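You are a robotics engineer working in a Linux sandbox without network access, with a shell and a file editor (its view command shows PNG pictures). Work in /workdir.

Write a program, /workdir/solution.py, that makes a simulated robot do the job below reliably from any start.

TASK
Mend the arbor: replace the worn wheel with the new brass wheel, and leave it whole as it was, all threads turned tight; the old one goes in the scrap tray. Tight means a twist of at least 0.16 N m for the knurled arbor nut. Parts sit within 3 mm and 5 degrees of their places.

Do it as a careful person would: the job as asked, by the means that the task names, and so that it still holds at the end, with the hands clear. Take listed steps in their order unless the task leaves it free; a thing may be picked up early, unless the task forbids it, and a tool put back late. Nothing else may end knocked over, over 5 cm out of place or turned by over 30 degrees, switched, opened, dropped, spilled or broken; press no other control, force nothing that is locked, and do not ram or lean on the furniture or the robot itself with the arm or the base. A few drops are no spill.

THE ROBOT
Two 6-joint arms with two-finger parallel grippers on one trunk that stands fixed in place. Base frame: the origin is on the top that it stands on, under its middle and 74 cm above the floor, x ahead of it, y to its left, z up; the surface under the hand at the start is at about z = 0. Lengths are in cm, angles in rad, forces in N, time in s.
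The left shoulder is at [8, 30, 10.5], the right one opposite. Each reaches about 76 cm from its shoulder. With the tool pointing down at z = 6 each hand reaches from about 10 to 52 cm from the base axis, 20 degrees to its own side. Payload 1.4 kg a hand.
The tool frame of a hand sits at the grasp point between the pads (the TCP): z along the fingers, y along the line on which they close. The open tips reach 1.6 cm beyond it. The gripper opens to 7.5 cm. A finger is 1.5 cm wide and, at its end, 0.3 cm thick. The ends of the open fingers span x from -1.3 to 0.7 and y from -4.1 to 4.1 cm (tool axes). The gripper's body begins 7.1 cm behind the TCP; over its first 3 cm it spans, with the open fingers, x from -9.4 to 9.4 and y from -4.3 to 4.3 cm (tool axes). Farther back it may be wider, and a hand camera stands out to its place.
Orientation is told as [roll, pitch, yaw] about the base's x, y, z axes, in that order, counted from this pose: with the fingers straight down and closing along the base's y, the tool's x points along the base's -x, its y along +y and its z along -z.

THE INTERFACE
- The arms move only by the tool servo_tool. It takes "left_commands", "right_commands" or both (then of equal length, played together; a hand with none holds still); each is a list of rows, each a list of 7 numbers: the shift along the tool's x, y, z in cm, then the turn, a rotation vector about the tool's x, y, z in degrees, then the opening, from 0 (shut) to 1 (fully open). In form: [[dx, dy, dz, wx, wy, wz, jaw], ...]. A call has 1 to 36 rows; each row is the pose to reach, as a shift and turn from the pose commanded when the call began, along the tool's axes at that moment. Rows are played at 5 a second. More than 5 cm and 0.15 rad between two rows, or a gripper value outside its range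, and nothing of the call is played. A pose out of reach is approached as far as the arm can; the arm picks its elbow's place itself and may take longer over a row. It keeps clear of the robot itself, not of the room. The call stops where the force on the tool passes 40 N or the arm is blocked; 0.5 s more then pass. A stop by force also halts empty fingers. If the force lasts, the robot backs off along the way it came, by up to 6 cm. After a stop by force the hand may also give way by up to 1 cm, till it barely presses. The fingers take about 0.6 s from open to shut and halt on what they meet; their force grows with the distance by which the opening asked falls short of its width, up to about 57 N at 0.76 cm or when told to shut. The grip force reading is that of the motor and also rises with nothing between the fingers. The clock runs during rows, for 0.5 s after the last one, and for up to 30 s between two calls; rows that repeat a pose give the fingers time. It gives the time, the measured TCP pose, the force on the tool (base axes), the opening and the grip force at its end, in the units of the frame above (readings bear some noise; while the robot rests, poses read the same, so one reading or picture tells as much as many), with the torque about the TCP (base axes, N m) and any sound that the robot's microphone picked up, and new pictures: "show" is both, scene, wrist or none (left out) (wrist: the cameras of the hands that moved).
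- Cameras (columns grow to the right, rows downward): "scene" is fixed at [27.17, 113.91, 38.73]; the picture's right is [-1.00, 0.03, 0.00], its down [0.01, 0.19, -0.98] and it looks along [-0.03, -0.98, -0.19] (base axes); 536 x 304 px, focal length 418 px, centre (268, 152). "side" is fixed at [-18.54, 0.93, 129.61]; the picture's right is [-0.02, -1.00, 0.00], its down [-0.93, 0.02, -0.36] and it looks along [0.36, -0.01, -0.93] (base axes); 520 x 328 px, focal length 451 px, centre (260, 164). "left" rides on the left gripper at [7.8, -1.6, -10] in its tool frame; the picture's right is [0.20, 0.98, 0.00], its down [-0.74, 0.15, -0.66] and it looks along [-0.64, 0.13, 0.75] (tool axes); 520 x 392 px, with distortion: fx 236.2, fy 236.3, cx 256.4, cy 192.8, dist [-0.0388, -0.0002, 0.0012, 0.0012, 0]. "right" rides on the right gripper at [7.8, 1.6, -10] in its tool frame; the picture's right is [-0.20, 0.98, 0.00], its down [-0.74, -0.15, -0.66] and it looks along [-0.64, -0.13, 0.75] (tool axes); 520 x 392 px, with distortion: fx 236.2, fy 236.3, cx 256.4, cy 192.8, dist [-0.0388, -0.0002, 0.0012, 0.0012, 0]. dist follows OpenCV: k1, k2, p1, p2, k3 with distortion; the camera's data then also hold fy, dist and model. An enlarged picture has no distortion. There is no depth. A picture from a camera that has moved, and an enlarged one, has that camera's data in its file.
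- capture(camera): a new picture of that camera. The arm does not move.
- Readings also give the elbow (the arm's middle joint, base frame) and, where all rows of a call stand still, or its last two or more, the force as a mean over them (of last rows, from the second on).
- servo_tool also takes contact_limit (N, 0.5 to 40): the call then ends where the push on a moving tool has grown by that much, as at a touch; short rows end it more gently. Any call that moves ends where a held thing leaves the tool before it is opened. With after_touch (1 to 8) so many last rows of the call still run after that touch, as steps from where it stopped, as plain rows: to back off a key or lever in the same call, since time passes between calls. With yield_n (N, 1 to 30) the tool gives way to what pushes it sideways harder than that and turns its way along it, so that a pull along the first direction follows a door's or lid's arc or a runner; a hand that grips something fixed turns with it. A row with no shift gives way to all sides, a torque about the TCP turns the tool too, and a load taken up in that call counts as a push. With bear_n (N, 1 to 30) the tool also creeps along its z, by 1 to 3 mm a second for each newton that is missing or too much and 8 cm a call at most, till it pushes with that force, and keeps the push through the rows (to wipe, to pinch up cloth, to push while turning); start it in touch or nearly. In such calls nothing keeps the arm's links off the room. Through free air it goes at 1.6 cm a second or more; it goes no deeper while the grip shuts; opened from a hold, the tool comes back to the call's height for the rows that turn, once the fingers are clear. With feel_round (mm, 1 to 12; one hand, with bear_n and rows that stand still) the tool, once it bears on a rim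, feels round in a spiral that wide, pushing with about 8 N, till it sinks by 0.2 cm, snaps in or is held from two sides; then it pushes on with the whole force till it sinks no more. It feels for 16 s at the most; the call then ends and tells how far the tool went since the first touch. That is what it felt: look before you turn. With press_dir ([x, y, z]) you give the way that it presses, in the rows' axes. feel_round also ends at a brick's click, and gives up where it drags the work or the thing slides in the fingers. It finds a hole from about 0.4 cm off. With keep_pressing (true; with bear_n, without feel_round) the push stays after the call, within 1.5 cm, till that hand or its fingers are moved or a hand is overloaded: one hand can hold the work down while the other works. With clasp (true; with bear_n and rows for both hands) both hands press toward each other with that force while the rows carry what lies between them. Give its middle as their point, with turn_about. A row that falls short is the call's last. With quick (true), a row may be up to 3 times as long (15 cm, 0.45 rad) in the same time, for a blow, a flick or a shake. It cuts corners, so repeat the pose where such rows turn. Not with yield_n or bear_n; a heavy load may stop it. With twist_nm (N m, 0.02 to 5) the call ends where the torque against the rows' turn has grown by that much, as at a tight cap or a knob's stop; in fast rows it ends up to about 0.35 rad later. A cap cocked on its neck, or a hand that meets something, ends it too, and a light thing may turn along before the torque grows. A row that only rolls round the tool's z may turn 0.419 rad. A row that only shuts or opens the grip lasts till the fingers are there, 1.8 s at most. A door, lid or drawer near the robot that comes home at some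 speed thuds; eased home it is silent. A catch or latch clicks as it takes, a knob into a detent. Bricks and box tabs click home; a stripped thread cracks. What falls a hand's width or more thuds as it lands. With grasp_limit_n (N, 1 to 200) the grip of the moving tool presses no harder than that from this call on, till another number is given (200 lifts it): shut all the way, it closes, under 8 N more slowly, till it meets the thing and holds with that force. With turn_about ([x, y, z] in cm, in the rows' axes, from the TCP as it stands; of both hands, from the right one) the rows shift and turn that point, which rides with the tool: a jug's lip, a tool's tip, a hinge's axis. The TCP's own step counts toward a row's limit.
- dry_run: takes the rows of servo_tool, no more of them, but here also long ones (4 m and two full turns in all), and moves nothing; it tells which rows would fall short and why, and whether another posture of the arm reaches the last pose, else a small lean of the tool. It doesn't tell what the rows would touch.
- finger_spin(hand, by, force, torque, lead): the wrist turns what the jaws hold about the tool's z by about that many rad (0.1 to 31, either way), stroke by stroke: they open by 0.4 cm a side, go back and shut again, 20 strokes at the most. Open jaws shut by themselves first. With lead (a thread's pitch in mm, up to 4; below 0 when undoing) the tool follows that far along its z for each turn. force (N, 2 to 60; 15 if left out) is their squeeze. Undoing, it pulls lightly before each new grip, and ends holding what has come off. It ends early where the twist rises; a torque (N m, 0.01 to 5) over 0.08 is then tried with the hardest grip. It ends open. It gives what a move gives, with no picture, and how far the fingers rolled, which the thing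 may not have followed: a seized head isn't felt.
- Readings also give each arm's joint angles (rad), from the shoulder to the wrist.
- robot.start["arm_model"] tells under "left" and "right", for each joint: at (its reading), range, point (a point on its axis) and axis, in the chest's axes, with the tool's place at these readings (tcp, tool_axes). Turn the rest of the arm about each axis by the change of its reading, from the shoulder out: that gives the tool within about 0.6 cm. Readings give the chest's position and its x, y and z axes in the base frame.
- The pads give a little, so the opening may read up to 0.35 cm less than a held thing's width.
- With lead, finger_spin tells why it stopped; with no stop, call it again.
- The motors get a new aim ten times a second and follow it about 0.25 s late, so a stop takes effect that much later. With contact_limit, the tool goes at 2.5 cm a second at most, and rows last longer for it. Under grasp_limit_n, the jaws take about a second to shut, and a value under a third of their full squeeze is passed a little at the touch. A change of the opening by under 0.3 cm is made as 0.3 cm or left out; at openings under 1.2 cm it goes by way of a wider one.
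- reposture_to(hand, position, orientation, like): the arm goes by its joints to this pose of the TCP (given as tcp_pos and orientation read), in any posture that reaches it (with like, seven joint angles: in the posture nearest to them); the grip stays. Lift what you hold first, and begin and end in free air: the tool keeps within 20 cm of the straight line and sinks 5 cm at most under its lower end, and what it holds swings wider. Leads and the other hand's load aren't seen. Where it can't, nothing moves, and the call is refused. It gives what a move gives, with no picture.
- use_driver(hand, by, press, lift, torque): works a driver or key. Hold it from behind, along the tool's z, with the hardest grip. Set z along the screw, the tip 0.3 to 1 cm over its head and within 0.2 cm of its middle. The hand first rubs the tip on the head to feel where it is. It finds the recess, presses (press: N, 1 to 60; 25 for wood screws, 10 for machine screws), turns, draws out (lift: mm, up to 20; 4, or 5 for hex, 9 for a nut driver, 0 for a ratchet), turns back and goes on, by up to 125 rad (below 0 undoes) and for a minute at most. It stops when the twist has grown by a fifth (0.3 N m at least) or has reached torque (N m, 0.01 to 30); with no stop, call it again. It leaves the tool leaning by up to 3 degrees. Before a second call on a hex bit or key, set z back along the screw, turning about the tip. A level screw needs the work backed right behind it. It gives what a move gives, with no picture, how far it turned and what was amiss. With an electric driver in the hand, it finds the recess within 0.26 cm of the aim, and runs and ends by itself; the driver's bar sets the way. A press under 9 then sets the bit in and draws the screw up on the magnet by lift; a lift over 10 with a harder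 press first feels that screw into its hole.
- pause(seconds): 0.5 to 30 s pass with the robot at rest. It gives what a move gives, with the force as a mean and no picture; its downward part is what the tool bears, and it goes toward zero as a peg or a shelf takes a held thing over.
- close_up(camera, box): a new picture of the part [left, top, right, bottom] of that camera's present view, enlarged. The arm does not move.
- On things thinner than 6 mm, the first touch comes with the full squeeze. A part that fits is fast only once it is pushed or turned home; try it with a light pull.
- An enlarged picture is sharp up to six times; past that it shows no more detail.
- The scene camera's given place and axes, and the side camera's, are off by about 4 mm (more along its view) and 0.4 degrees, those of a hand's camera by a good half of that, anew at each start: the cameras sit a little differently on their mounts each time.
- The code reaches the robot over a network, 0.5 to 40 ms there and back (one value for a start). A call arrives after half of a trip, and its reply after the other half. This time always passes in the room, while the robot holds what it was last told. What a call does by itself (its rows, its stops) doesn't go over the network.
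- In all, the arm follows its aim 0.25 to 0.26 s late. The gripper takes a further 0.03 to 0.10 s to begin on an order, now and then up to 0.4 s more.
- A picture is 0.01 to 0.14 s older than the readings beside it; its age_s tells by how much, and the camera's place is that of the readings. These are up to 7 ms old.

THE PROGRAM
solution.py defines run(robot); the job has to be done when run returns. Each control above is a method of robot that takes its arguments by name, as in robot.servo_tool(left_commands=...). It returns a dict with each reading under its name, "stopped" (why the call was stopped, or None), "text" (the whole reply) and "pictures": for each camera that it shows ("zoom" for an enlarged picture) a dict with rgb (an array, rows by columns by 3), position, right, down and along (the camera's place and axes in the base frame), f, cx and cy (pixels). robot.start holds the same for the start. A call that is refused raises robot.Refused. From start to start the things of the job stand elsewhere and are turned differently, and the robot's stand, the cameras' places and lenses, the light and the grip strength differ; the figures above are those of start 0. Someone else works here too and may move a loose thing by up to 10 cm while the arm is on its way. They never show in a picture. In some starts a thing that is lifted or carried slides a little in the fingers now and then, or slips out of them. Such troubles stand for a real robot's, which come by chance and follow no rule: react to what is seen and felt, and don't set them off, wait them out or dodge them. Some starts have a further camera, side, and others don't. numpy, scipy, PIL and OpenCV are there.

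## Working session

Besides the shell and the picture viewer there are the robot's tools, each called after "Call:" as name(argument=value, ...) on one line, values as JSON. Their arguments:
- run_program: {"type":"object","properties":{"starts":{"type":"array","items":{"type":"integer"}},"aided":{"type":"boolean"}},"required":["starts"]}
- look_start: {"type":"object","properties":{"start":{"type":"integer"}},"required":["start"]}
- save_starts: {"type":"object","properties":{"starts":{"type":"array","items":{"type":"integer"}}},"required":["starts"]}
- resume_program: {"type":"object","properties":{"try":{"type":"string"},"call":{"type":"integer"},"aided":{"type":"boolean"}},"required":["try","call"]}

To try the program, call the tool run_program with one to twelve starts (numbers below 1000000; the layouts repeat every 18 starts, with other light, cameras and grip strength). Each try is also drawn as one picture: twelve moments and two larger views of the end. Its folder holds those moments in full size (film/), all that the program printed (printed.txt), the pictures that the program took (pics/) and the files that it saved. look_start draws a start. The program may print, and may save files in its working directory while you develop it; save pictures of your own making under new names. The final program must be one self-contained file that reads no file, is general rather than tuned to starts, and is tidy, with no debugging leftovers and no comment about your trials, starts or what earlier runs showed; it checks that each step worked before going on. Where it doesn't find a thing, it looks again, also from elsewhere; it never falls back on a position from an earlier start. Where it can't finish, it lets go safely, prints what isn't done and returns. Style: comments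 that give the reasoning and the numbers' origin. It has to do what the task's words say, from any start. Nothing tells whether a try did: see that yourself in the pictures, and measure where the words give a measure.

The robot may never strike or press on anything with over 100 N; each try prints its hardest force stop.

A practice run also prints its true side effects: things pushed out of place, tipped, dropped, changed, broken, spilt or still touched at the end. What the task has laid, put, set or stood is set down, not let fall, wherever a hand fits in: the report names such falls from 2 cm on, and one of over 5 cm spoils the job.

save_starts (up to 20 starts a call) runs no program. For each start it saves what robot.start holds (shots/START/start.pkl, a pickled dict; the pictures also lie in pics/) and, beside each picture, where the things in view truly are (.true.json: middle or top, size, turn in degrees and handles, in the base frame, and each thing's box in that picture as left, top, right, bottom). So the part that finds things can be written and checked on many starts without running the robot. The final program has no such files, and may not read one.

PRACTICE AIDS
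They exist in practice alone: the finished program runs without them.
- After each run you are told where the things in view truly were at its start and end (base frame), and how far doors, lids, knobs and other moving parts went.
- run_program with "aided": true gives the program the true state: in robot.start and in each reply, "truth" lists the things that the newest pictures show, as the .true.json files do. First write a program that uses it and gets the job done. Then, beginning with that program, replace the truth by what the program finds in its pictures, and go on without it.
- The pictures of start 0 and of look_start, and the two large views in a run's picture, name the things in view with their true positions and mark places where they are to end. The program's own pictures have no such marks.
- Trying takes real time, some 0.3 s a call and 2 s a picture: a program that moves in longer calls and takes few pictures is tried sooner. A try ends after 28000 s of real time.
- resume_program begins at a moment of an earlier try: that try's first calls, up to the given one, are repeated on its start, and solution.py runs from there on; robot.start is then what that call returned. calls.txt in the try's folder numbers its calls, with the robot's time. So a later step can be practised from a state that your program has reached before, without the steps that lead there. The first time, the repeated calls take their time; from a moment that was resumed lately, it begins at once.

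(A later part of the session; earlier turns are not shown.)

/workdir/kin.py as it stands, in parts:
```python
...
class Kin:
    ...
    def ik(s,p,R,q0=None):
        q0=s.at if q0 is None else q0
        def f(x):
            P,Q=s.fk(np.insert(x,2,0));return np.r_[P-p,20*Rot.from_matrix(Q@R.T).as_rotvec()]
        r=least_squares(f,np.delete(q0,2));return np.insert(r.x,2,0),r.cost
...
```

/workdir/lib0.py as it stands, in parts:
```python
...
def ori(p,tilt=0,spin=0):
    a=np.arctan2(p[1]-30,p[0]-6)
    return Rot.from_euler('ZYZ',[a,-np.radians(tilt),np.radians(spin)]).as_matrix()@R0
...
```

View /workdir/view/m.png

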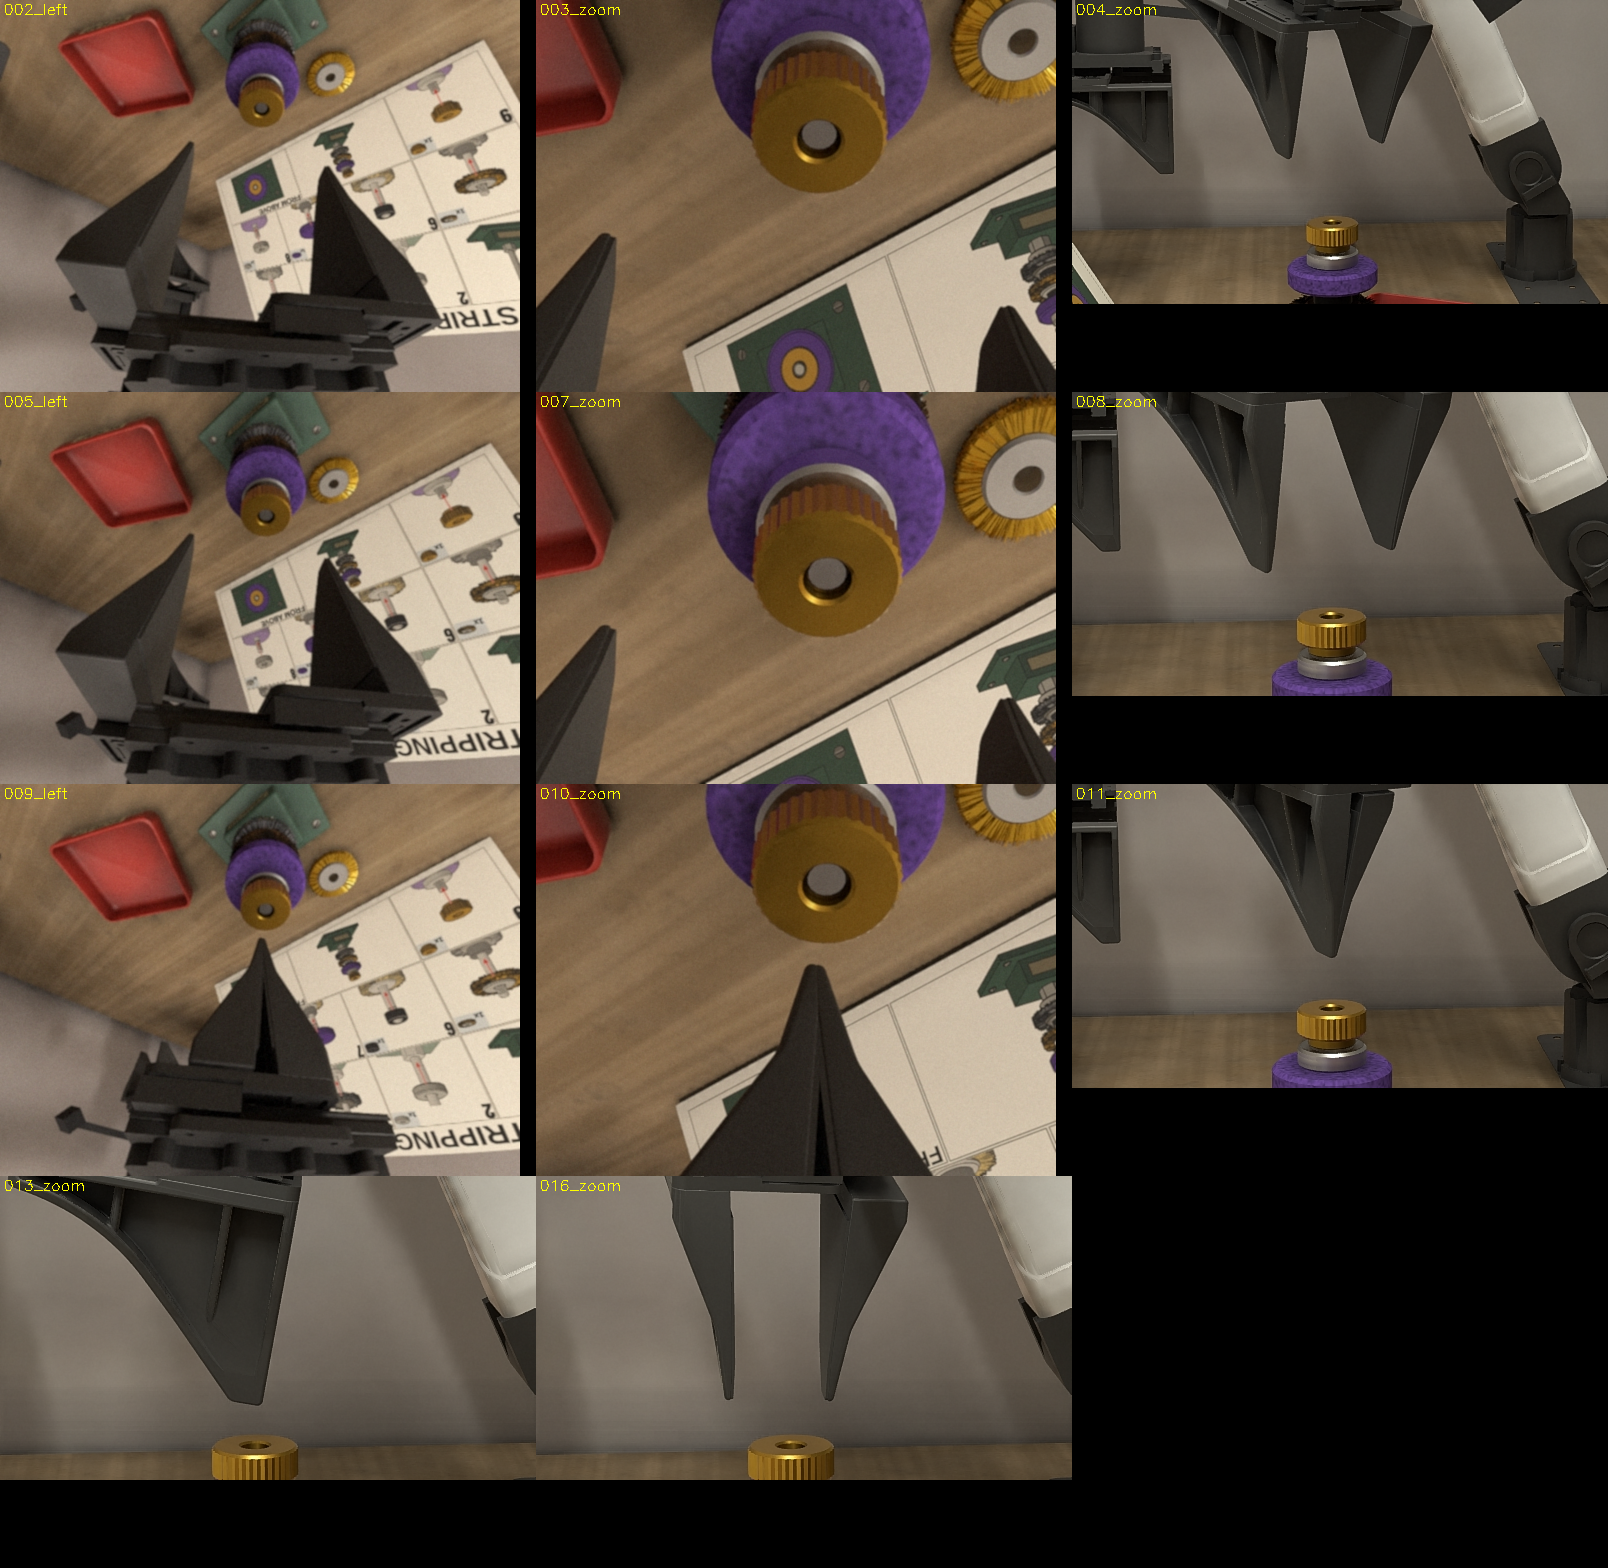

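```bash
cd /workdir; python3 -c "import matplotlib" ; cat > an1.py <<'E'
from kin import *
np.set_printoptions(precision=2,suppress=True,linewidth=200)
d=pickle.load(open('shots/16/start.pkl','rb'))
K=Kin(d['arm_model']['left'],np.array(d['chest position']))
L=pickle.load(open('runs/003_start16/log.pkl','rb'))
from lib0 import ori
P=np.array([26.5,5,19]);B=ori(P)
for i,l in enumerate(L):
    if ':' in l['tag']:continue
    qc,_=K.ik(l['cp'],l['cR'],l['q']);qm,_=K.ik(l['p'],l['R'],l['q'])
    if l['tag'].startswith('ax') or i%2:
        print(l['tag'].ljust(9),B.T@(l['p']-P),(np.delete(qc-qm,2)*1000).round().astype(int),(np.delete(l['q'],2)*1000).round().astype(int),(B.T@l['F']).round(1))
E
python3 an1.py
```

```text
over      [ 0.329  0.024 -1.89 ] [  6  14 -22   6   7  -9] [ 878  187 1267 1445 1564    9] [ 4.1 -1.3  3.6]
shut      [-0.291 -0.071  0.33 ] [ 2  9 17  3  6 -8] [ 883  257 1271 1447 1566    7] [-1.1 -0.1 -2.6]
ax0 0.2   [ 0.005 -0.306  0.23 ] [ -4 -23  19 -13  12  10] [ 888  187 1354 1374 1557  -10] [-4.7 -1.  -4.2]
ax0 0.4   [ 0.305 -0.293  0.29 ] [ -4 -20  13 -12  12  11] [ 888  176 1370 1370 1557  -10] [-3.9 -0.6 -3.2]
ax0 0.6   [ 0.399 -0.281  0.25 ] [ -4 -23  17 -12  13  11] [ 888  171 1374 1370 1557  -10] [-4.  -0.5 -2.7]
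ax0 0.8   [ 0.641 -0.277  0.26 ] [ -4 -21  14 -11  13  11] [ 888  161 1388 1367 1557  -10] [-3.9  0.4 -2.7]
ax0 1     [ 0.795 -0.292  0.22 ] [ -4 -21  16 -10  12   9] [ 888  154 1393 1367 1559  -10] [-4.7  0.4 -3.7]
ax0 1.1   [ 0.911 -0.275  0.23 ] [ -4 -22  17 -12  12   9] [ 888  150 1398 1367 1559  -10] [-3.4 -0.4 -3.2]
ax0 1.2   [ 1.025 -0.272  0.26 ] [ -4 -21  15 -11  12   9] [ 888  145 1405 1365 1559  -10] [-4.7 -0.2 -2.8]
ax0 1     [ 1.017 -0.278  0.26 ] [ -4 -14   6 -10  12   9] [ 888  147 1403 1365 1559  -10] [-3.9 -0.2 -2.4]
ax0 0.8   [ 1.009 -0.285  0.27 ] [-4 -6 -3 -8 12  9] [ 888  147 1403 1365 1559  -10] [-0.6 -0.9 -0.7]
ax0 0.6   [ 1.009 -0.285  0.27 ] [ -4   2 -13  -7  12   9] [ 888  147 1403 1365 1559  -10] [-0.5 -0.7  1.1]
ax0 0.4   [ 0.95  -0.307  0.22 ] [ -5   9 -19  -6  12   8] [ 888  147 1401 1365 1559  -10] [ 3.7 -0.4  2.8]
ax0 0.2   [ 0.825 -0.281  0.09 ] [ -3  16 -21  -5  13  10] [ 888  148 1395 1365 1559   -9] [ 4.2 -1.1  3. ]
ax0 0     [ 0.61  -0.302  0.07 ] [ -4  16 -21  -4  13   9] [ 888  155 1386 1365 1559   -9] [5.3 0.3 3. ]
ax0 -0.2  [ 0.444 -0.321  0.16 ] [ -4  17 -27  -1  13   8] [ 888  162 1381 1365 1559   -9] [ 5.1 -0.1  3.2]
ax0 -0.4  [ 0.178 -0.281  0.13 ] [ -4  18 -27   2  12   9] [ 887  171 1368 1365 1559   -9] [ 5.2 -0.4  3.9]
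ax0 -0.6  [-0.112 -0.273  0.07 ] [ -3  17 -23   3  13  10] [ 887  180 1356 1365 1559   -9] [ 5.1 -1.2  3.7]
ax0 -0.8  [-0.284 -0.285  0.09 ] [ -3  19 -26   4  13  10] [ 887  187 1349 1365 1559   -9] [ 4.  -0.5  3.6]
ax0 -1    [-0.506 -0.298  0.08 ] [ -4  19 -26   5  13   9] [ 887  194 1340 1365 1559   -9] [ 4.7 -0.3  4.1]
ax0 -1.1  [-0.69  -0.294  0.01 ] [ -4  19 -23   6  12   9] [ 887  199 1332 1365 1559   -9] [ 5.3 -0.3  3.2]
ax0 -1.2  [-0.796 -0.291  0.04 ] [ -4  19 -25   8  12   9] [ 887  202 1328 1365 1559   -9] [4.7 0.3 3.6]
ax0 -1    [-0.788 -0.284  0.04 ] [ -4  11 -15   6  12   9] [ 887  202 1328 1365 1559   -9] [ 2.8 -0.8  2.5]
ax0 -0.8  [-0.788 -0.284  0.03 ] [-4  2 -4  3 12  9] [ 887  202 1328 1365 1559   -9] [ 0.4 -0.8  0.8]
ax0 -0.6  [-0.773 -0.272  0.02 ] [-3 -5  5  1 12  9] [ 887  201 1330 1365 1559   -9] [-2.2 -0.5 -1.5]
ax0 -0.4  [-0.759 -0.273  0.03 ] [ -3 -13  14   0  12   9] [ 887  201 1330 1365 1559   -9] [-2.7 -0.2 -3.1]
ax0 -0.2  [-0.567 -0.271  0.24 ] [ -3 -20  14  -2  12   9] [ 887  201 1339 1365 1559   -9] [-4.7  0.3 -3.3]
ax0 0     [-0.312 -0.282  0.3  ] [ -4 -20  12  -3  12   9] [ 887  192 1351 1365 1559   -9] [-5.   0.1 -3.3]
ax1 0.2   [-0.335 -0.081  0.29 ] [ -4 -21  14  -3  11   4] [ 881  192 1351 1365 1559  -10] [-4.3 -0.  -2. ]
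ax1 0.4   [-0.328  0.132  0.33 ] [ -3 -20  11  -1  10  -2] [ 874  194 1351 1365 1559  -10] [-4.8 -0.7 -3.1]
ax1 0.6   [-0.29   0.228  0.31 ] [ -6 -21  13  -4   9  -7] [ 871  194 1351 1365 1557  -10] [-5.2 -0.9 -2.1]
ax1 0.8   [-0.33   0.466  0.29 ] [ -6 -22  16  -6   7  -9] [ 866  194 1351 1365 1557  -16] [-4.7 -0.4 -2.7]
ax1 1     [-0.329  0.7    0.31 ] [ -5 -22  14  -5   7  -8] [ 859  194 1351 1365 1557  -23] [-4.4 -1.6 -2.6]
ax1 1.1   [-0.337  0.836  0.3  ] [ -5 -23  15  -5   5  -8] [ 855  194 1351 1365 1557  -26] [-4.4 -0.3 -1.8]
ax1 1.2   [-0.301  0.982  0.34 ] [ -4 -21  11  -3   5  -6] [ 852  194 1351 1365 1557  -30] [-5.1 -1.6 -2.3]
ax1 1     [-0.302  0.968  0.34 ] [  2 -21  12  -3   7   1] [ 852  194 1351 1365 1557  -30] [-4.2 -0.6 -2.8]
ax1 0.8   [-0.311  0.805  0.31 ] [  3 -20  11  -2   8   6] [ 857  194 1351 1365 1557  -30] [-4.3  0.6 -2.8]
ax1 0.6   [-0.306  0.783  0.31 ] [  9 -20  11  -2  10  12] [ 857  194 1351 1365 1557  -30] [-4.7  0.8 -2.5]
ax1 0.4   [-0.302  0.541  0.32 ] [  8 -19  10  -2  10  11] [ 864  192 1351 1365 1559  -23] [-4.5  0.7 -3.2]
ax1 0.2   [-0.313  0.351  0.32 ] [  9 -20  11  -2  12  13] [ 869  192 1351 1365 1559  -17] [-3.9  1.  -3.2]
ax1 0     [-0.32   0.138  0.29 ] [  9 -20  13  -3  13  13] [ 874  192 1351 1365 1559  -12] [-4.4  0.  -2.8]
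ax1 -0.2  [-0.324 -0.11   0.31 ] [  8 -20  12  -2  13  11] [ 881  192 1351 1365 1559   -5] [-4.3  0.6 -2.6]
ax1 -0.4  [-0.31  -0.332  0.31 ] [  7 -19  11  -2  13  11] [ 888  192 1351 1365 1560    0] [-4.8  1.  -3.6]
ax1 -0.6  [-0.327 -0.501  0.29 ] [  8 -20  13  -3  13  12] [ 894  192 1351 1365 1562    5] [-4.5  0.7 -2.2]
ax1 -0.8  [-0.295 -0.76   0.28 ] [  7 -19  12  -3  13  10] [ 902  192 1351 1365 1564   14] [-4.5  0.8 -2.5]
ax1 -1    [-0.297 -0.916  0.31 ] [  8 -19  10  -2  14  11] [ 906  192 1351 1365 1566   19] [-4.1  0.5 -2.6]
ax1 -1.1  [-0.311 -0.992  0.29 ] [  9 -19  12  -2  14  12] [ 909  192 1351 1365 1566   21] [-3.2  0.6 -2.9]
ax1 -1.2  [-0.293 -1.094  0.27 ] [  9 -19  12  -3  13  12] [ 911  192 1351 1365 1567   23] [-4.1  0.8 -2.1]
ax1 -1    [-0.298 -1.072  0.28 ] [  4 -19  12  -3  13   7] [ 911  192 1351 1365 1567   23] [-3.   0.9 -2.7]
ax1 -0.8  [-0.293 -0.952  0.29 ] [  0 -19  11  -2  10   1] [ 908  192 1351 1365 1567   23] [-4.1  0.1 -2.3]
ax1 -0.6  [-0.302 -0.894  0.29 ] [ -4 -19  12  -3   8  -5] [ 906  192 1351 1365 1567   23] [-2.9 -0.1 -1.4]
ax1 -0.4  [-0.307 -0.666  0.31 ] [ -3 -19  11  -2   8  -5] [ 899  192 1351 1365 1566   17] [-4.  -1.4 -2.5]
ax1 -0.2  [-0.298 -0.425  0.32 ] [ -3 -19  10  -1   6  -5] [ 894  192 1351 1365 1566   12] [-3.7 -0.6 -2.4]
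ax1 0     [-0.316 -0.246  0.33 ] [ -4 -19  10  -1   6  -6] [ 888  192 1351 1365 1566    7] [-4.5 -0.7 -1.9]
ax2 0.2   [-0.153 -0.255  0.5  ] [ -5 -22  15 -12   4  -6] [ 888  192 1360 1365 1566    5] [-4.9 -1.7 -3.1]
ax2 0.4   [-0.095 -0.246  0.69 ] [ -5 -20  13 -12   4  -6] [ 888  188 1372 1356 1566    5] [-4.8 -0.7 -1.5]
ax2 0.6   [-0.053 -0.251  0.89 ] [ -5 -18  11 -12   4  -6] [ 888  183 1384 1349 1566    5] [-2.8 -1.4 -2.2]
ax2 0.8   [-0.116 -0.237  1.02 ] [ -5 -20  15 -13   4  -5] [ 888  183 1391 1340 1566    5] [-5.2 -0.9 -2.3]
ax2 1     [-0.079 -0.22   1.21 ] [ -4 -20  17 -16   4  -5] [ 888  182 1401 1333 1566    5] [-4.3 -1.5 -2.6]
ax2 1.1   [-0.103 -0.253  1.32 ] [ -5 -19  15 -13   4  -6] [ 888  182 1407 1328 1566    5] [-4.7 -0.5 -3.3]
ax2 1.2   [-0.107 -0.217  1.47 ] [ -4 -21  15 -13   5  -5] [ 887  180 1412 1325 1566    5] [-3.9 -0.6 -2.6]
ax2 1     [-0.107 -0.217  1.47 ] [ -4 -19   4  -5   5  -5] [ 887  180 1412 1325 1566    5] [-3.2 -1.  -1.8]
ax2 0.8   [-0.107 -0.217  1.46 ] [ -4 -17  -5   3   5  -5] [ 887  180 1412 1325 1566    5] [-0.7 -0.4 -0.6]
ax2 0.6   [-0.105 -0.203  1.46 ] [ -3 -15 -16  12   5  -5] [ 887  182 1412 1325 1566    5] [ 0.2 -1.1  2.3]
ax2 0.4   [-0.076 -0.191  1.24 ] [ -3 -14 -17  11   5  -5] [ 887  182 1403 1332 1566    5] [ 1.5 -0.9  3.3]
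ax2 0.2   [-0.04  -0.188  0.96 ] [ -3 -11 -17  11   5  -5] [ 887  182 1391 1342 1566    5] [2.2 0.1 4.1]
ax2 0     [-0.046 -0.18   0.71 ] [ -3  -7 -19  14   4  -5] [ 887  182 1381 1351 1566    3] [2.1 0.3 2.8]
ax2 -0.2  [ 0.016 -0.193  0.49 ] [ -3  -7 -19  11   4  -4] [ 887  182 1372 1360 1566    5] [ 2.1 -0.1  2.7]
ax2 -0.4  [-0.048 -0.194  0.11 ] [ -3  -4 -15  11   4  -5] [ 887  182 1356 1368 1566    3] [2.7 0.5 4. ]
ax2 -0.6  [ 0.038 -0.189 -0.04 ] [ -3  -2 -20  12   4  -4] [ 887  182 1349 1377 1566    3] [ 2.5 -1.3  3.2]
ax2 -0.8  [ 0.054 -0.176 -0.25 ] [ -3   0 -22  13   4  -6] [ 887  182 1340 1384 1566    3] [3.1 0.6 4.2]
ax2 -1    [ 0.055 -0.162 -0.51 ] [ -2   3 -24  15   4  -5] [ 887  182 1330 1391 1566    3] [ 3.3 -0.9  3. ]
ax2 -1.1  [ 0.077 -0.157 -0.67 ] [ -2   3 -22  13   4  -5] [ 887  182 1325 1396 1566    3] [ 3.2 -0.1  3.8]
ax2 -1.2  [ 0.082 -0.179 -0.8  ] [ -3   5 -23  14   4  -6] [ 887  182 1318 1401 1566    3] [ 2.8 -0.8  2.9]
ax2 -1    [ 0.082 -0.179 -0.8  ] [ -3   3 -11   5   4  -6] [ 887  182 1318 1401 1566    3] [ 2.1 -0.8  2.2]
ax2 -0.8  [ 0.088 -0.186 -0.79 ] [-3  0 -1 -3  4 -6] [ 887  182 1318 1400 1566    3] [-0.8 -0.5 -0.8]
ax2 -0.6  [ 0.088 -0.186 -0.79 ] [ -3  -2  11 -12   4  -6] [ 887  182 1319 1400 1566    3] [-3.2 -0.7 -2.5]
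ax2 -0.4  [ 0.032 -0.181 -0.59 ] [ -3  -4  13 -12   4  -6] [ 887  182 1328 1391 1566    3] [-2.6  0.2 -2.2]
ax2 -0.2  [-0.017 -0.169 -0.36 ] [ -3  -8  16 -14   4  -4] [ 887  182 1337 1384 1566    3] [-2.8 -1.1 -2.4]
ax2 0     [ 0.011 -0.172  0.02 ] [ -3 -10  11 -12   4  -5] [ 887  182 1353 1374 1566    3] [-3.3 -0.2 -2.6]
rot0 1    [ 0.013 -0.158  0.02 ] [-10 -10  11 -12 -13 -12] [ 885  182 1353 1374 1564    3] [-2.5 -1.1 -1.7]
rot0 3    [-0.077 -0.063  0.09 ] [ -6 -11  10  -8 -11  -9] [ 864  182 1356 1368 1522  -17] [-1.7 -1.4 -1.8]
rot0 5    [-0.084  0.008  0.07 ] [-3 -9  9 -6 -7 -6] [ 843  183 1354 1370 1480  -37] [-1.5 -1.1 -0.8]
rot0 3    [-0.083  0.022  0.08 ] [  5 -10   9  -7  10   6] [ 852  182 1356 1368 1501  -33] [-1.5  0.1 -1.6]
rot0 1    [-0.089  0.108  0.08 ] [  6 -10   9  -7   7   7] [ 869  182 1356 1368 1543  -16] [-2.6  1.  -0.4]
rot0 -1   [-0.09   0.094  0.07 ] [  9 -10  10  -7  14   8] [ 883  182 1356 1367 1576    2] [-1.6  1.3 -1.5]
rot0 -3   [-0.081  0.115  0.08 ] [ 9 -7  6 -3 12  8] [ 902  180 1356 1367 1616   17] [-1.8  1.  -2. ]
rot0 -5   [-0.093  0.066  0.05 ] [ 9 -6  5 -2 17 10] [ 920  180 1358 1367 1653   35] [-1.4 -0.3 -1.3]
rot0 -3   [-0.093  0.066  0.07 ] [ -3  -7   5  -2 -12  -7] [ 915  180 1356 1367 1641   33] [-2.2 -0.8 -1.3]
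rot0 -1   [-0.056 -0.058  0.08 ] [ -8  -9   8  -6 -15 -10] [ 901  180 1356 1367 1604   19] [-3.9 -1.  -2.1]
rot1 1    [-0.057 -0.073  0.11 ] [ -5   8 -15  16  -6  -6] [ 888  182 1356 1368 1578    7] [ 2.4 -0.7  1. ]
rot1 3    [ 0.12  -0.083  0.   ] [ -6  12 -15  10  -8  -7] [ 890  213 1312 1417 1580    7] [3.3 0.1 2.8]
rot1 5    [ 0.177 -0.074 -0.08 ] [ -6  18 -19  12  -8  -7] [ 890  244 1271 1461 1580    7] [ 5.2 -0.8  3.6]
rot1 3    [-0.027 -0.061  0.12 ] [ -5 -17  16 -16  -8  -6] [ 890  243 1279 1445 1580    7] [-4.5 -1.1 -2.5]
rot1 1    [-0.065 -0.079  0.28 ] [ -6 -16   8  -8  -9  -9] [ 890  206 1332 1395 1578    7] [-2.4 -1.7 -2.5]
rot1 -1   [-0.091 -0.062  0.25 ] [ -4 -15   8  -7  -7  -7] [ 888  169 1377 1347 1578    7] [-3.9 -0.8 -2.6]
rot1 -3   [-0.123 -0.023  0.23 ] [ -3 -27  24 -22  -7  -7] [ 887  145 1407 1318 1578    7] [-4.6 -1.8 -4. ]
rot1 -5   [-0.095 -0.026  0.22 ] [ -4 -21  17 -16  -7  -6] [ 887  106 1454 1271 1576    5] [-4.1 -0.4 -2.3]
rot1 -3   [ 0.141 -0.014  0.23 ] [ -3  11 -22  14  -6  -4] [ 887  108 1452 1281 1578    3] [ 4.2 -0.1  3.6]
rot1 -1   [ 0.147 -0.022  0.03 ] [ -4   9 -12   6  -7  -5] [ 887  143 1400 1332 1578    3] [3.5 0.2 3.8]
rot2 1    [0.193 0.016 0.01 ] [ -2  15 -18  10  -6  -7] [ 888  157 1382 1353 1576   -9] [ 4.7 -1.   3.7]
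rot2 3    [0.154 0.049 0.06 ] [  0   7 -11   4  -6 -13] [ 890  164 1375 1358 1578  -33] [ 2.8 -0.3  2.9]
rot2 5    [0.155 0.127 0.05 ] [  3   8 -12   5  -4 -10] [ 894  164 1375 1356 1578  -65] [2.1 0.1 1. ]
rot2 3    [0.157 0.155 0.05 ] [  1   8 -11   4  -5  10] [ 890  164 1375 1358 1578  -56] [2.7 0.9 2. ]
rot2 1    [0.163 0.069 0.05 ] [ -2   7 -10   3  -6   7] [ 888  164 1375 1358 1578  -23] [ 1.4 -0.1  0.3]
rot2 -1   [ 0.163 -0.009  0.05 ] [ -5   9 -12   5  -6  11] [ 888  164 1375 1358 1578    5] [ 2.2 -1.3  1.5]
rot2 -3   [ 0.167 -0.109  0.07 ] [ -8   9 -14   6  -7   9] [ 885  164 1375 1358 1578   37] [ 2.  -1.3  1.9]
rot2 -5   [ 0.141 -0.014  0.06 ] [ -6   7 -11   5  -9   8] [ 878  164 1375 1358 1578   68] [ 3.4 -0.6  3.1]
rot2 -3   [0.195 0.03  0.06 ] [ -2   8 -12   4  -9 -12] [ 878  164 1375 1358 1578   56] [ 3.4 -1.3  3.6]
rot2 -1   [0.204 0.051 0.06 ] [ -1   9 -12   4  -8 -13] [ 881  164 1375 1358 1578   28] [3.  0.4 1.3]Traceback (most recent call last):
  File "<string>", line 1, in <module>
    import matplotlib
ModuleNotFoundError: No module named 'matplotlib'
```

```bash
cd /workdir; cat > lib1.py <<'E'
import numpy as np, cv2, pickle
from scipy.spatial.transform import Rotation as Rot
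np.set_printoptions(precision=2,suppress=True,linewidth=200)
DOWN=np.diag([-1.,1,-1])
J=[0,1,3,4,5,6]
def rot(v): return cv2.Rodrigues(np.asarray(v,float))[0]
def rotvec(R): return Rot.from_matrix(R).as_rotvec()
def rpy(o): return Rot.from_euler('xyz',o).as_matrix()@DOWN
class Kin:
    def __init__(s,start,hand='left'):
        m=start['arm_model'][hand];chest=np.array(start['chest position'])
        s.at=np.array(m['at'])[J];s.rng=np.array(m['range'])[J];s.pt=np.array(m['point'])[J]+chest;s.ax=np.array(m['axis'],float)[J]
        s.tcp=np.array(m['tcp'])+chest;s.R=Rot.from_matrix(np.array(m['tool_axes']).T).as_matrix()
        s.ax/=np.linalg.norm(s.ax,axis=1)[:,None]
    def chain(s,q):
        M=np.eye(3);t=np.zeros(3);P=[];A=[]
        for j in range(6):
            P.append(M@s.pt[j]+t);A.append(M@s.ax[j])
            M=M@rot(s.ax[j]*(q[j]-s.at[j]));t=P[-1]-M@s.pt[j]
        return M@s.tcp+t,M@s.R,np.array(P),np.array(A)
    def fk(s,q): return s.chain(q)[:2]
    def jac(s,q):
        p,R,P,A=s.chain(q);return np.vstack([np.cross(A,p-P).T,A.T])
    def ik(s,p,R,q0=None):
        q=np.array(s.at if q0 is None else q0,float)
        for _ in range(60):
            x,Q,P,A=s.chain(q);e=np.r_[p-x,20*rotvec(R@Q.T)]
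            if np.abs(e).max()<1e-3:return q
            Jm=np.vstack([np.cross(A,x-P).T,20*A.T])
            d=np.linalg.solve(Jm.T@Jm+.05*np.eye(6),Jm.T@e);q+=d*min(1,.4/np.abs(d).max())
        return None
    def ok(s,q,m=.03): return q is not None and (q>s.rng[:,0]+m).all() and (q<s.rng[:,1]-m).all()
def ori(p,tilt=0,spin=0,side=0):
    a=np.arctan2(p[1]-30,p[0]-6)
    return rot([0,0,a])@rot([0,-np.radians(tilt),0])@rot([np.radians(side),0,0])@rot([0,0,np.radians(spin)])@DOWN
def proj(p,X):
    d=np.array(X,float)-p['position']
    return p['cx']+p['f']*d@p['right']/(d@p['along']), p['cy']+p['f']*d@p['down']/(d@p['along'])
BAND=np.array([6,18,17,12,10,9])*1e-3
class A:
    def __init__(s,robot):
        s.rb=robot;s.log=[];s.K=Kin(robot.start);s.take(robot.start);s.aim=s.q.copy();s.jaw=min(1,s.w/7.5);s.cams=robot.start['pictures'];s.rec('start',robot.start)
    def take(s,r):
        s.r=r;s.p=np.array(r['left_tcp_pos']);s.R=rpy(r['left_orientation']);s.qr=np.array(r['left_joint angles'])[J];s.q=s.K.ik(s.p,s.R,s.qr);s.F=np.array(r['left_wrist_force']);s.T=np.array(r['left_ft_torque']);s.w=r['left_grip_width']
    def rec(s,tag,r):
        s.log.append(dict(tag=tag,aim=s.aim.copy(),p=s.p,R=s.R,q=s.q,qr=s.qr,F=s.F,T=s.T,w=s.w,r=r))
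    def extra(s,r):
        return ' | '.join(l for l in r['text'].split('\n') if not l.startswith(('right','chest','left_tcp','left_ori','left_wrist_force:','left_ft','left_joint a','left_elbow','left joints allow','left_grip_w')))
    def say(s,tag,r): print(tag,'p',s.p,'lag',((s.aim-s.q)*1e3).round().astype(int),'F',s.F,'T',s.T,'w',s.w,s.extra(r))
    def play(s,qs,jaw=None,tag='',show='none',quiet=True,**kw):
        if jaw is not None:s.jaw=jaw
        for k in range(0,len(qs),36):
            p0,R0=s.K.fk(s.aim);rows=[]
            for q in qs[k:k+36]:
                p,R=s.K.fk(q);rows.append([*map(float,R0.T@(p-p0)),*map(float,np.degrees(rotvec(R0.T@R))),float(s.jaw)])
            r=s.rb.servo_tool(left_commands=rows,show=show if k+36>=len(qs) else 'none',**kw)
            s.aim=q.copy();s.take(r)
        s.rec(tag,r)
        if not quiet or r['stopped'] or 'reach' in r['text']: s.say(tag,r)
        return r
    def goq(s,q,step=3,astep=.12,hold=0,**kw):
        n=1
        while True:
            qs=[s.aim+(q-s.aim)*i/n for i in range(n+1)];F=[s.K.fk(x) for x in qs]
            m=max(max(np.linalg.norm(a[0]-b[0])/step,np.linalg.norm(rotvec(a[1].T@b[1]))/astep) for a,b in zip(F,F[1:]))
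            if m<=1:break
            n=int(np.ceil(n*m))
        return s.play(qs[1:]+[q]*hold,**kw)
    def go(s,p,R,**kw):
        q=s.K.ik(np.array(p,float),R,s.q)
        if not s.K.ok(q,.02): print('NOT OK',p,q);return None
        return s.goq(q,**kw)
    def settle(s,q,n=4,tol=.0015,**kw):
        for i in range(n):
            e=q-s.q
            if np.abs(e).max()<tol*1.5 and np.linalg.norm(s.K.fk(q)[0]-s.p)<.04:break
            c=q+BAND*np.sign(e)*(np.abs(e)>tol*.6)*(1+.07*i)
            s.play([c-e*.6,c-e*.25,c,c,q],**kw)
    def line(s,p,R,step=.5,astep=.08,relax=True,**kw):
        p=np.array(p,float);w=rotvec(R@s.R.T);n=int(max(2,np.ceil(np.linalg.norm(p-s.p)/step),np.ceil(np.linalg.norm(w)/astep)))
        qs=[s.q]
        for i in range(1,n+1): qs.append(s.K.ik(s.p+(p-s.p)*i/n,rot(w*i/n)@s.R,qs[-1]))
        return s.track(qs,relax,**kw)
    def track(s,qs,relax=True,**kw):
        qs=np.array(qs);d=np.diff(qs,axis=0);c=qs+BAND*np.clip(np.vstack([d[:1],d])/5e-4,-1,1)
        c=np.clip(c,s.K.rng[:,0]+.012,s.K.rng[:,1]-.012)
        return s.play(list(c)+([c[-1],qs[-1]] if relax else []),**kw)
    def shot(s,cam='left',tag=''):
        r=s.rb.capture(camera=cam);s.rec(tag+':full',r);return r['pictures'][cam]
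    def zoom(s,cam,u,v,k,tag=''):
        W,H={'left':(520,392),'right':(520,392),'scene':(536,304),'side':(520,328)}[cam]
        w,h=W/k/2,H/k/2
        u=min(max(u,w),W-w);v=min(max(v,h),H-h)
        r=s.rb.close_up(camera=cam,box=[int(u-w),int(v-h),int(u+w),int(v+h)]);s.rec(tag+':'+cam,r);return r['pictures']['zoom']
    def fixed(s,cam,X,k=5,tag=''):
        return s.zoom(cam,*proj(s.cams[cam],X),k,tag)
    def save(s): pickle.dump(s.log,open('log.pkl','wb'))
E
cat > exp2.py <<'E'
def run(robot):
    a=A(robot)
    N=[t for t in robot.start['truth'] if t['name']=='knurled arbor nut'][0]['centre']
    N=np.array([N[0],N[1],0.])
    a.go([36,29,24],ori([36,29],20))
    def view(p,tilt,spin=0,side=0):
        p=np.array(p,float)
        if a.go(p,ori(p,tilt,spin,side),hold=1) is not None: a.zoom('left',260,196,1,tag=f'{p} {tilt} {spin} {side}')
    view([26,20,28],28,-90,35)
    view([26,10,28],28,-90,35)
    view([20,10,28],28,-60,35)
    view([16,18,26],25,0,0)
    view([22,2,28],28,70,-35)
    view([22,-6,26],32,80,-35)
    u=N-[6,30,0];u/=np.linalg.norm(u);v=np.cross([0,0,1],u);Z=np.array([0,0,1.])
    for sp in (90,45,0,-45,-90): view(N+20*Z,16,sp)
    view(N+20*Z,16)
    view(N+20*Z+4*v,16);view(N+20*Z,16);view(N+20*Z-4*v,16);view(N+20*Z,16)
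    view(N+20*Z-5*u,12);view(N+20*Z-10*u,10)
    view(N+17.5*Z-4*u,8);view(N+17.5*Z,10)
    view(N+17.5*Z-12*u,4)
    view(N+12*Z-12*u,0);view(N+6*Z-12*u,0);view(N+6*Z-12*u,-10)
    p=N+6*Z-10*u-10*v
    view(p,0,0);view(p,0,45);view(p+6*Z,0,45)
    for i,d in enumerate([[1,0,0],[0,.3,0],[-.2,0,.1],[0,0,-3],[.1,.1,0],[2,-1,3]]):
        t=a.p+d;R=a.R;q=a.K.ik(t,R,a.q)
        a.line(t,R);print('line',a.p-t,((q-a.q)*1e3).round(1),end=' ');t0=a.r['time_s']
        a.settle(q);print('settled',a.p-t,((q-a.q)*1e3).round(1),round(a.r['time_s']-t0,1))
    p0,R0=a.K.fk(a.aim)
    for q4 in (1.51,1.52,1.525,1.53,1.535,1.54,1.55):
        q=a.aim.copy();q[3]=q4;p,R=a.K.fk(q)
        r=robot.dry_run(left_commands=[[*map(float,R0.T@(p-p0)),*map(float,np.degrees(rotvec(R0.T@R))),1]]);print(q4,r['text'][-100:])
    a.save()
E
cat lib1.py exp2.py > solution.py
```

```text
(no output)
```

Call:
run_program(starts=[16,5,10], aided=true)

```text
start 16: the program ran to its end; ended at 76 s after 74 calls; force stops 0; side effects: none; picture: runs/004_start16/film.png
truly, at the start (base frame, cm): arbor flange middle [26.5, 5.0, 5.5], turned -90.0 degrees; steel wire wheel middle [26.5, 5.0, 6.5], turned -90.0 degrees; arbor spacer middle [26.5, 5.0, 7.7], turned -90.0 degrees; brass wheel middle [35.5, 8.4, 0.6], turned -8.0 degrees; arbor spacer middle [26.5, 5.0, 10.1], turned -90.0 degrees; stripping disc middle [26.5, 5.0, 11.4], turned -90.0 degrees; arbor flange middle [26.5, 5.0, 12.5], turned -90.0 degrees; knurled arbor nut middle [26.5, 5.0, 13.8], turned -90.0 degrees; worn wheel middle [26.5, 5.0, 8.9], turned -90.0 degrees; scrap top [20.5, -9.7, 0.4], turned -116.0 degrees; pedal body middle [35.5, 30.5, 3.9], turned -90.0 degrees; pedal dust cap middle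 [27.5, 28.2, 1.1], turned -90.0 degrees; pedal reflector middle [21.0, 45.6, 3.7], turned -90.0 degrees; pedal leaflet middle [57.4, 51.0, 13.3], turned -90.0 degrees; pedal reflector middle [21.0, 49.2, 3.7], turned -90.0 degrees; arbor leaflet middle [51.5, 3.0, 13.3], turned -89.0 degrees
truly, at the end (base frame, cm): arbor flange middle [26.5, 5.0, 5.5], turned -90.0 degrees; steel wire wheel middle [26.5, 5.0, 6.5], turned -90.0 degrees; arbor spacer middle [26.5, 5.0, 7.7], turned -90.0 degrees; brass wheel middle [35.5, 8.4, 0.6], turned -8.0 degrees; arbor spacer middle [26.5, 5.0, 10.1], turned -78.0 degrees; stripping disc middle [26.5, 5.0, 11.4], turned 38.0 degrees; arbor flange middle [26.5, 5.0, 12.5], turned 34.0 degrees; knurled arbor nut middle [26.5, 5.0, 13.8], turned -89.0 degrees; worn wheel middle [26.5, 5.0, 8.9], turned -90.0 degrees; scrap top [20.5, -9.7, 0.4], turned -116.0 degrees; scrap tray middle [20.5, -9.7, 1.4], turned -116.0 degrees; pedal dust cap middle [27.5, 28.2, 1.1], turned -90.0 degrees; pedal body middle [35.5, 30.5, 3.9], turned -90.0 degrees; arbor leaflet middle [51.5, 3.0, 13.3], turned -89.0 degrees; pedal reflector middle [21.0, 45.6, 3.7], turned -90.0 degrees; pedal reflector middle [21.0, 49.2, 3.7], turned -90.0 degrees
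NOT OK [26. 20. 28.] [ 1.12 -0.14  1.6   1.74  2.33 -0.74]
NOT OK [26. 10. 28.] [ 1.3   0.01  1.47  1.6   2.33 -0.92]
NOT OK [20. 10. 28.] [ 1.5  -0.04  1.46  1.68  2.33 -0.37]
NOT OK [16. 18. 26.] [ 0.88 -0.48  1.62  1.57  1.57  0.  ]
NOT OK [22.  2. 28.] [0.62 0.18 1.25 1.56 0.82 0.7 ]
line [-0.03  0.13 -0.05] [ 0.6 -1.6 -1.4 -4.7 -1.8 -5.4] settled [ 0.   -0.04 -0.14] [ 0.1 -2.3 -3.3  4.8  0.6 -1.9] 6.2
line [ 0.01 -0.13 -0.03] [-1.2 -6.9  5.7 -1.6 -0.3 -5.2] settled [-0.01 -0.05  0.  ] [-1.4  1.5 -1.   3.1 -0.2  0.6] 6.3
line [ 0.07 -0.02  0.  ] [ 1.8  0.3  0.1  1.8 -0.4  1.8] settled [0.02 0.03 0.  ] [ 0.4  0.1 -0.1 -0.6 -0.8  1.4] 1.5
line [-0.04  0.07 -0.09] [-0.9 -7.5  2.6 -5.8 -0.9 -0.8] settled [-0.01 -0.03  0.  ] [-0.8 -0.9  1.  -0.1  0.  -0.8] 4.5
line [-0.02 -0.05 -0.01] [-0.9 -1.2  0.9  0.3  0.1 -3.9] settled [-0.02 -0.03  0.01] [-0.1  0.4  0.   0.8  1.6 -0.1] 1.5
line [ 0.    0.05 -0.11] [ 0.1 -2.7 -1.9 -0.1 -1.7 -1.9] settled [0.   0.03 0.01] [-0.2 -0.7  1.  -2.2 -1.1 -0.2] 4.5
1.51 every row is in reach
1.52 every row is in reach
1.525 every row is in reach
1.53 every row is in reach
1.535 every row is in reach
1.54 every row is in reach
1.55 last pose from here; it does with the tool turned by [-0.227, 0.122, 0.052] rad about the base axes)

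start 5: the program ran to its end; ended at 81 s after 78 calls; force stops 0; side effects: none; picture: runs/004_start5/film.png
truly, at the start (base frame, cm): steel wire wheel middle [31.5, 5.0, 6.5], turned -90.0 degrees; brass wheel middle [30.8, 18.0, 0.6], turned -129.0 degrees; stripping disc middle [31.5, 5.0, 11.4], turned -90.0 degrees; arbor flange middle [31.5, 5.0, 12.5], turned -90.0 degrees; knurled arbor nut middle [31.5, 5.0, 13.8], turned -90.0 degrees; worn wheel middle [31.5, 5.0, 8.9], turned -90.0 degrees; scrap top [32.4, -15.1, 0.4], turned -116.0 degrees; pedal body middle [40.5, 30.5, 3.9], turned -90.0 degrees; pedal dust cap middle [32.5, 28.2, 1.1], turned -90.0 degrees; knurled axle nut middle [32.5, 34.5, 0.6], turned -90.0 degrees; small green bearing middle [26.0, 34.5, 1.7], turned -90.0 degrees; scrap tray middle [32.4, -15.1, 1.4], turned -116.0 degrees; large red bearing middle [26.0, 40.0, 1.7], turned -90.0 degrees; pedal reflector middle [26.0, 45.6, 3.7], turned -90.0 degrees; pedal reflector middle [26.0, 49.2, 3.7], turned -90.0 degrees; pedal parts board middle [26.0, 51.0, 1.2], turned -90.0 degrees
truly, at the end (base frame, cm): steel wire wheel middle [31.5, 5.0, 6.5], turned -90.0 degrees; arbor spacer middle [31.5, 5.0, 7.7], turned -89.0 degrees; brass wheel middle [30.8, 18.0, 0.6], turned -129.0 degrees; arbor spacer middle [31.5, 5.0, 10.1], turned -68.0 degrees; stripping disc middle [31.5, 5.0, 11.4], turned 13.0 degrees; arbor flange middle [31.5, 5.0, 12.5], turned 7.0 degrees; knurled arbor nut middle [31.5, 5.0, 13.8], turned -90.0 degrees; worn wheel middle [31.5, 5.0, 8.9], turned -74.0 degrees; scrap top [32.4, -15.1, 0.4], turned -116.0 degrees; scrap tray middle [32.4, -15.1, 1.4], turned -116.0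 degrees; pedal dust cap middle [32.5, 28.2, 1.1], turned -90.0 degrees; small green bearing middle [26.0, 34.5, 1.7], turned -90.0 degrees; pedal body middle [40.5, 30.5, 3.9], turned -90.0 degrees; knurled axle nut middle [32.5, 34.5, 0.6], turned -90.0 degrees; large red bearing middle [26.0, 40.0, 1.7], turned -90.0 degrees; arbor leaflet middle [59.3, 6.2, 13.3], turned -98.0 degrees
NOT OK [26. 20. 28.] [ 1.12 -0.14  1.61  1.74  2.33 -0.74]
NOT OK [26. 10. 28.] [ 1.3   0.01  1.47  1.6   2.33 -0.92]
NOT OK [20. 10. 28.] [ 1.5  -0.04  1.46  1.68  2.33 -0.37]
NOT OK [16. 18. 26.] [ 0.88 -0.48  1.62  1.57  1.57  0.  ]
NOT OK [22.  2. 28.] [0.62 0.17 1.25 1.56 0.82 0.7 ]
line [ 0.   -0.09 -0.03] [-0.9 -7.1  6.4 -4.3  0.1 -5.8] settled [0. 0. 0.] [ 0.9 -0.1 -0.1 -0.   1.4 -0.1] 6.1
line [-0.07 -0.04 -0.12] [-2.1 -5.5  0.8 -1.6 -0.1 -7. ] settled [-0.02 -0.03  0.  ] [-1.8  0.8 -0.6  1.4 -1.2 -0.8] 1.5
line [ 0.03  0.11 -0.11] [ 3.  -2.4 -2.6 -0.3  1.3  6.1] settled [ 0.03 -0.03  0.13] [-0.7  5.5  0.1  1.8 -1.8 -0.7] 6.1
line [-0.2  0.3 -0.1] [-0.9  3.1 -9.1 -4.6 -0.7 -0.8] settled [ 0.05 -0.07 -0.1 ] [ 0.2 -8.4  5.2 -1.8  0.   0.2] 6.0
line [-0.16  0.16 -0.11] [-1.3  2.  -7.7 -0.7 -0.1 -5.3] settled [-0.25  0.33 -0.3 ] [ -1.2  -1.4 -13.1  -1.4   0.6   0.9] 6.0
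line [-0.01 -0.07 -0.11] [-0.4 -1.  -3.1  5.2  1.7 -2.4] settled [-0.01  0.   -0.03] [-1.1 -0.9 -0.1 -0.1 -1.6 -1.1] 4.6
1.51 every row is in reach
1.52 every row is in reach
1.525 every row is in reach
1.53 every row is in reach
1.535 every row is in reach
1.54 every row is in reach
1.55 last pose from here; it does with the tool turned by [-0.244, 0.087, 0.052] rad about the base axes)

start 10: the program ran to its end; ended at 78 s after 75 calls; force stops 0; side effects: none; picture: runs/004_start10/film.png
truly, at the start (base frame, cm): steel wire wheel middle [31.5, 10.0, 6.5], turned -90.0 degrees; brass wheel middle [39.4, 19.4, 0.6], turned 93.0 degrees; stripping disc middle [31.5, 10.0, 11.4], turned -90.0 degrees; arbor flange middle [31.5, 10.0, 12.5], turned -90.0 degrees; knurled arbor nut middle [31.5, 10.0, 13.8], turned -90.0 degrees; worn wheel middle [31.5, 10.0, 8.9], turned -90.0 degrees; pedal body middle [40.5, 35.5, 3.9], turned -90.0 degrees; pedal dust cap middle [32.5, 33.2, 1.1], turned -90.0 degrees; knurled axle nut middle [32.5, 39.5, 0.6], turned -90.0 degrees; small green bearing middle [26.0, 39.5, 1.7], turned -90.0 degrees; large red bearing middle [26.0, 45.0, 1.7], turned -90.0 degrees; pedal reflector middle [26.0, 50.6, 3.7], turned -90.0 degrees; scrap tray middle [31.2, -6.3, 1.4], turned -118.0 degrees; arbor leaflet middle [58.8, 7.3, 13.3], turned -101.0 degrees; pedal reflector middle [26.0, 54.2, 3.7], turned -90.0 degrees; pedal parts board middle [26.0, 56.0, 1.2], turned -90.0 degrees
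truly, at the end (base frame, cm): steel wire wheel middle [31.5, 10.0, 6.5], turned -90.0 degrees; arbor spacer middle [31.5, 10.0, 7.7], turned -90.0 degrees; brass wheel middle [39.4, 19.4, 0.6], turned 93.0 degrees; arbor spacer middle [31.5, 10.0, 10.1], turned -85.0 degrees; stripping disc middle [31.5, 10.0, 11.4], turned 1.0 degrees; arbor flange middle [31.5, 10.0, 12.5], turned 0.0 degrees; knurled arbor nut middle [31.5, 10.0, 13.8], turned -90.0 degrees; worn wheel middle [31.5, 10.0, 8.9], turned -85.0 degrees; scrap tray middle [31.2, -6.3, 1.4], turned -118.0 degrees; pedal dust cap middle [32.5, 33.2, 1.1], turned -90.0 degrees; small green bearing middle [26.0, 39.5, 1.7], turned -90.0 degrees; pedal body middle [40.5, 35.5, 3.9], turned -90.0 degrees; knurled axle nut middle [32.5, 39.5, 0.6], turned -90.0 degrees; arbor leaflet middle [58.8, 7.3, 13.3], turned -101.0 degrees; large red bearing middle [26.0, 45.0, 1.7], turned -90.0 degrees; pedal reflector middle [26.0, 50.6, 3.7], turned -90.0 degrees
NOT OK [26. 20. 28.] [ 1.12 -0.14  1.61  1.74  2.33 -0.74]
NOT OK [26. 10. 28.] [ 1.3   0.01  1.47  1.59  2.33 -0.92]
NOT OK [20. 10. 28.] [ 1.5  -0.04  1.46  1.68  2.33 -0.37]
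NOT OK [16. 18. 26.] [ 0.88 -0.48  1.62  1.57  1.57  0.  ]
NOT OK [22.  2. 28.] [0.62 0.17 1.25 1.56 0.82 0.7 ]
line [-0.07 -0.04  0.  ] [-3.3 -1.4  1.3 -1.9 -0.9 -4.3] settled [-0.09  0.09 -0.13] [-0.5  1.2 -7.   2.2  0.2 -1.5] 6.1
line [ 0.    0.04 -0.05] [ 0.2 -3.1  0.7 -2.3 -1.4 -1.7] settled [-0.11  0.18 -0.07] [ 0.1  2.6 -6.4 -1.8 -0.9  0.1] 6.3
line [ 0.04  0.06 -0.12] [ 2.5 -2.5 -2.8  2.3  0.8  5.6] settled [ 0.02 -0.01  0.02] [ 0.3  1.7 -0.5  1.7  0.4  2.3] 6.1
line [-0.04  0.09 -0.14] [ 1.6 -2.4 -4.1  0.7  0.6 -2.3] settled [ 0.15 -0.12  0.18] [ 2.   2.5  6.   0.1 -0.1 -0. ] 6.1
line [0.05 0.   0.01] [ 2.2 -0.3  0.8  0.2  0.8  0.2] settled [ 0.03 -0.02  0.01] [ 0.9 -0.7  1.1  0.1  0.8  0.9] 1.6
line [ 0.    0.01 -0.01] [ 0.5  0.4 -0.9  0.4  0.  -1.5] settled [ 0.    0.01 -0.01] [ 0.5  0.4 -0.9  0.4  0.  -1.5] 0.0
1.51 every row is in reach
1.52 every row is in reach
1.525 every row is in reach
1.53 every row is in reach
1.535 every row is in reach
1.54 every row is in reach
1.55  last pose from here; it does with the tool turned by [-0.244, 0.07, 0.052] rad about the base axes)
```

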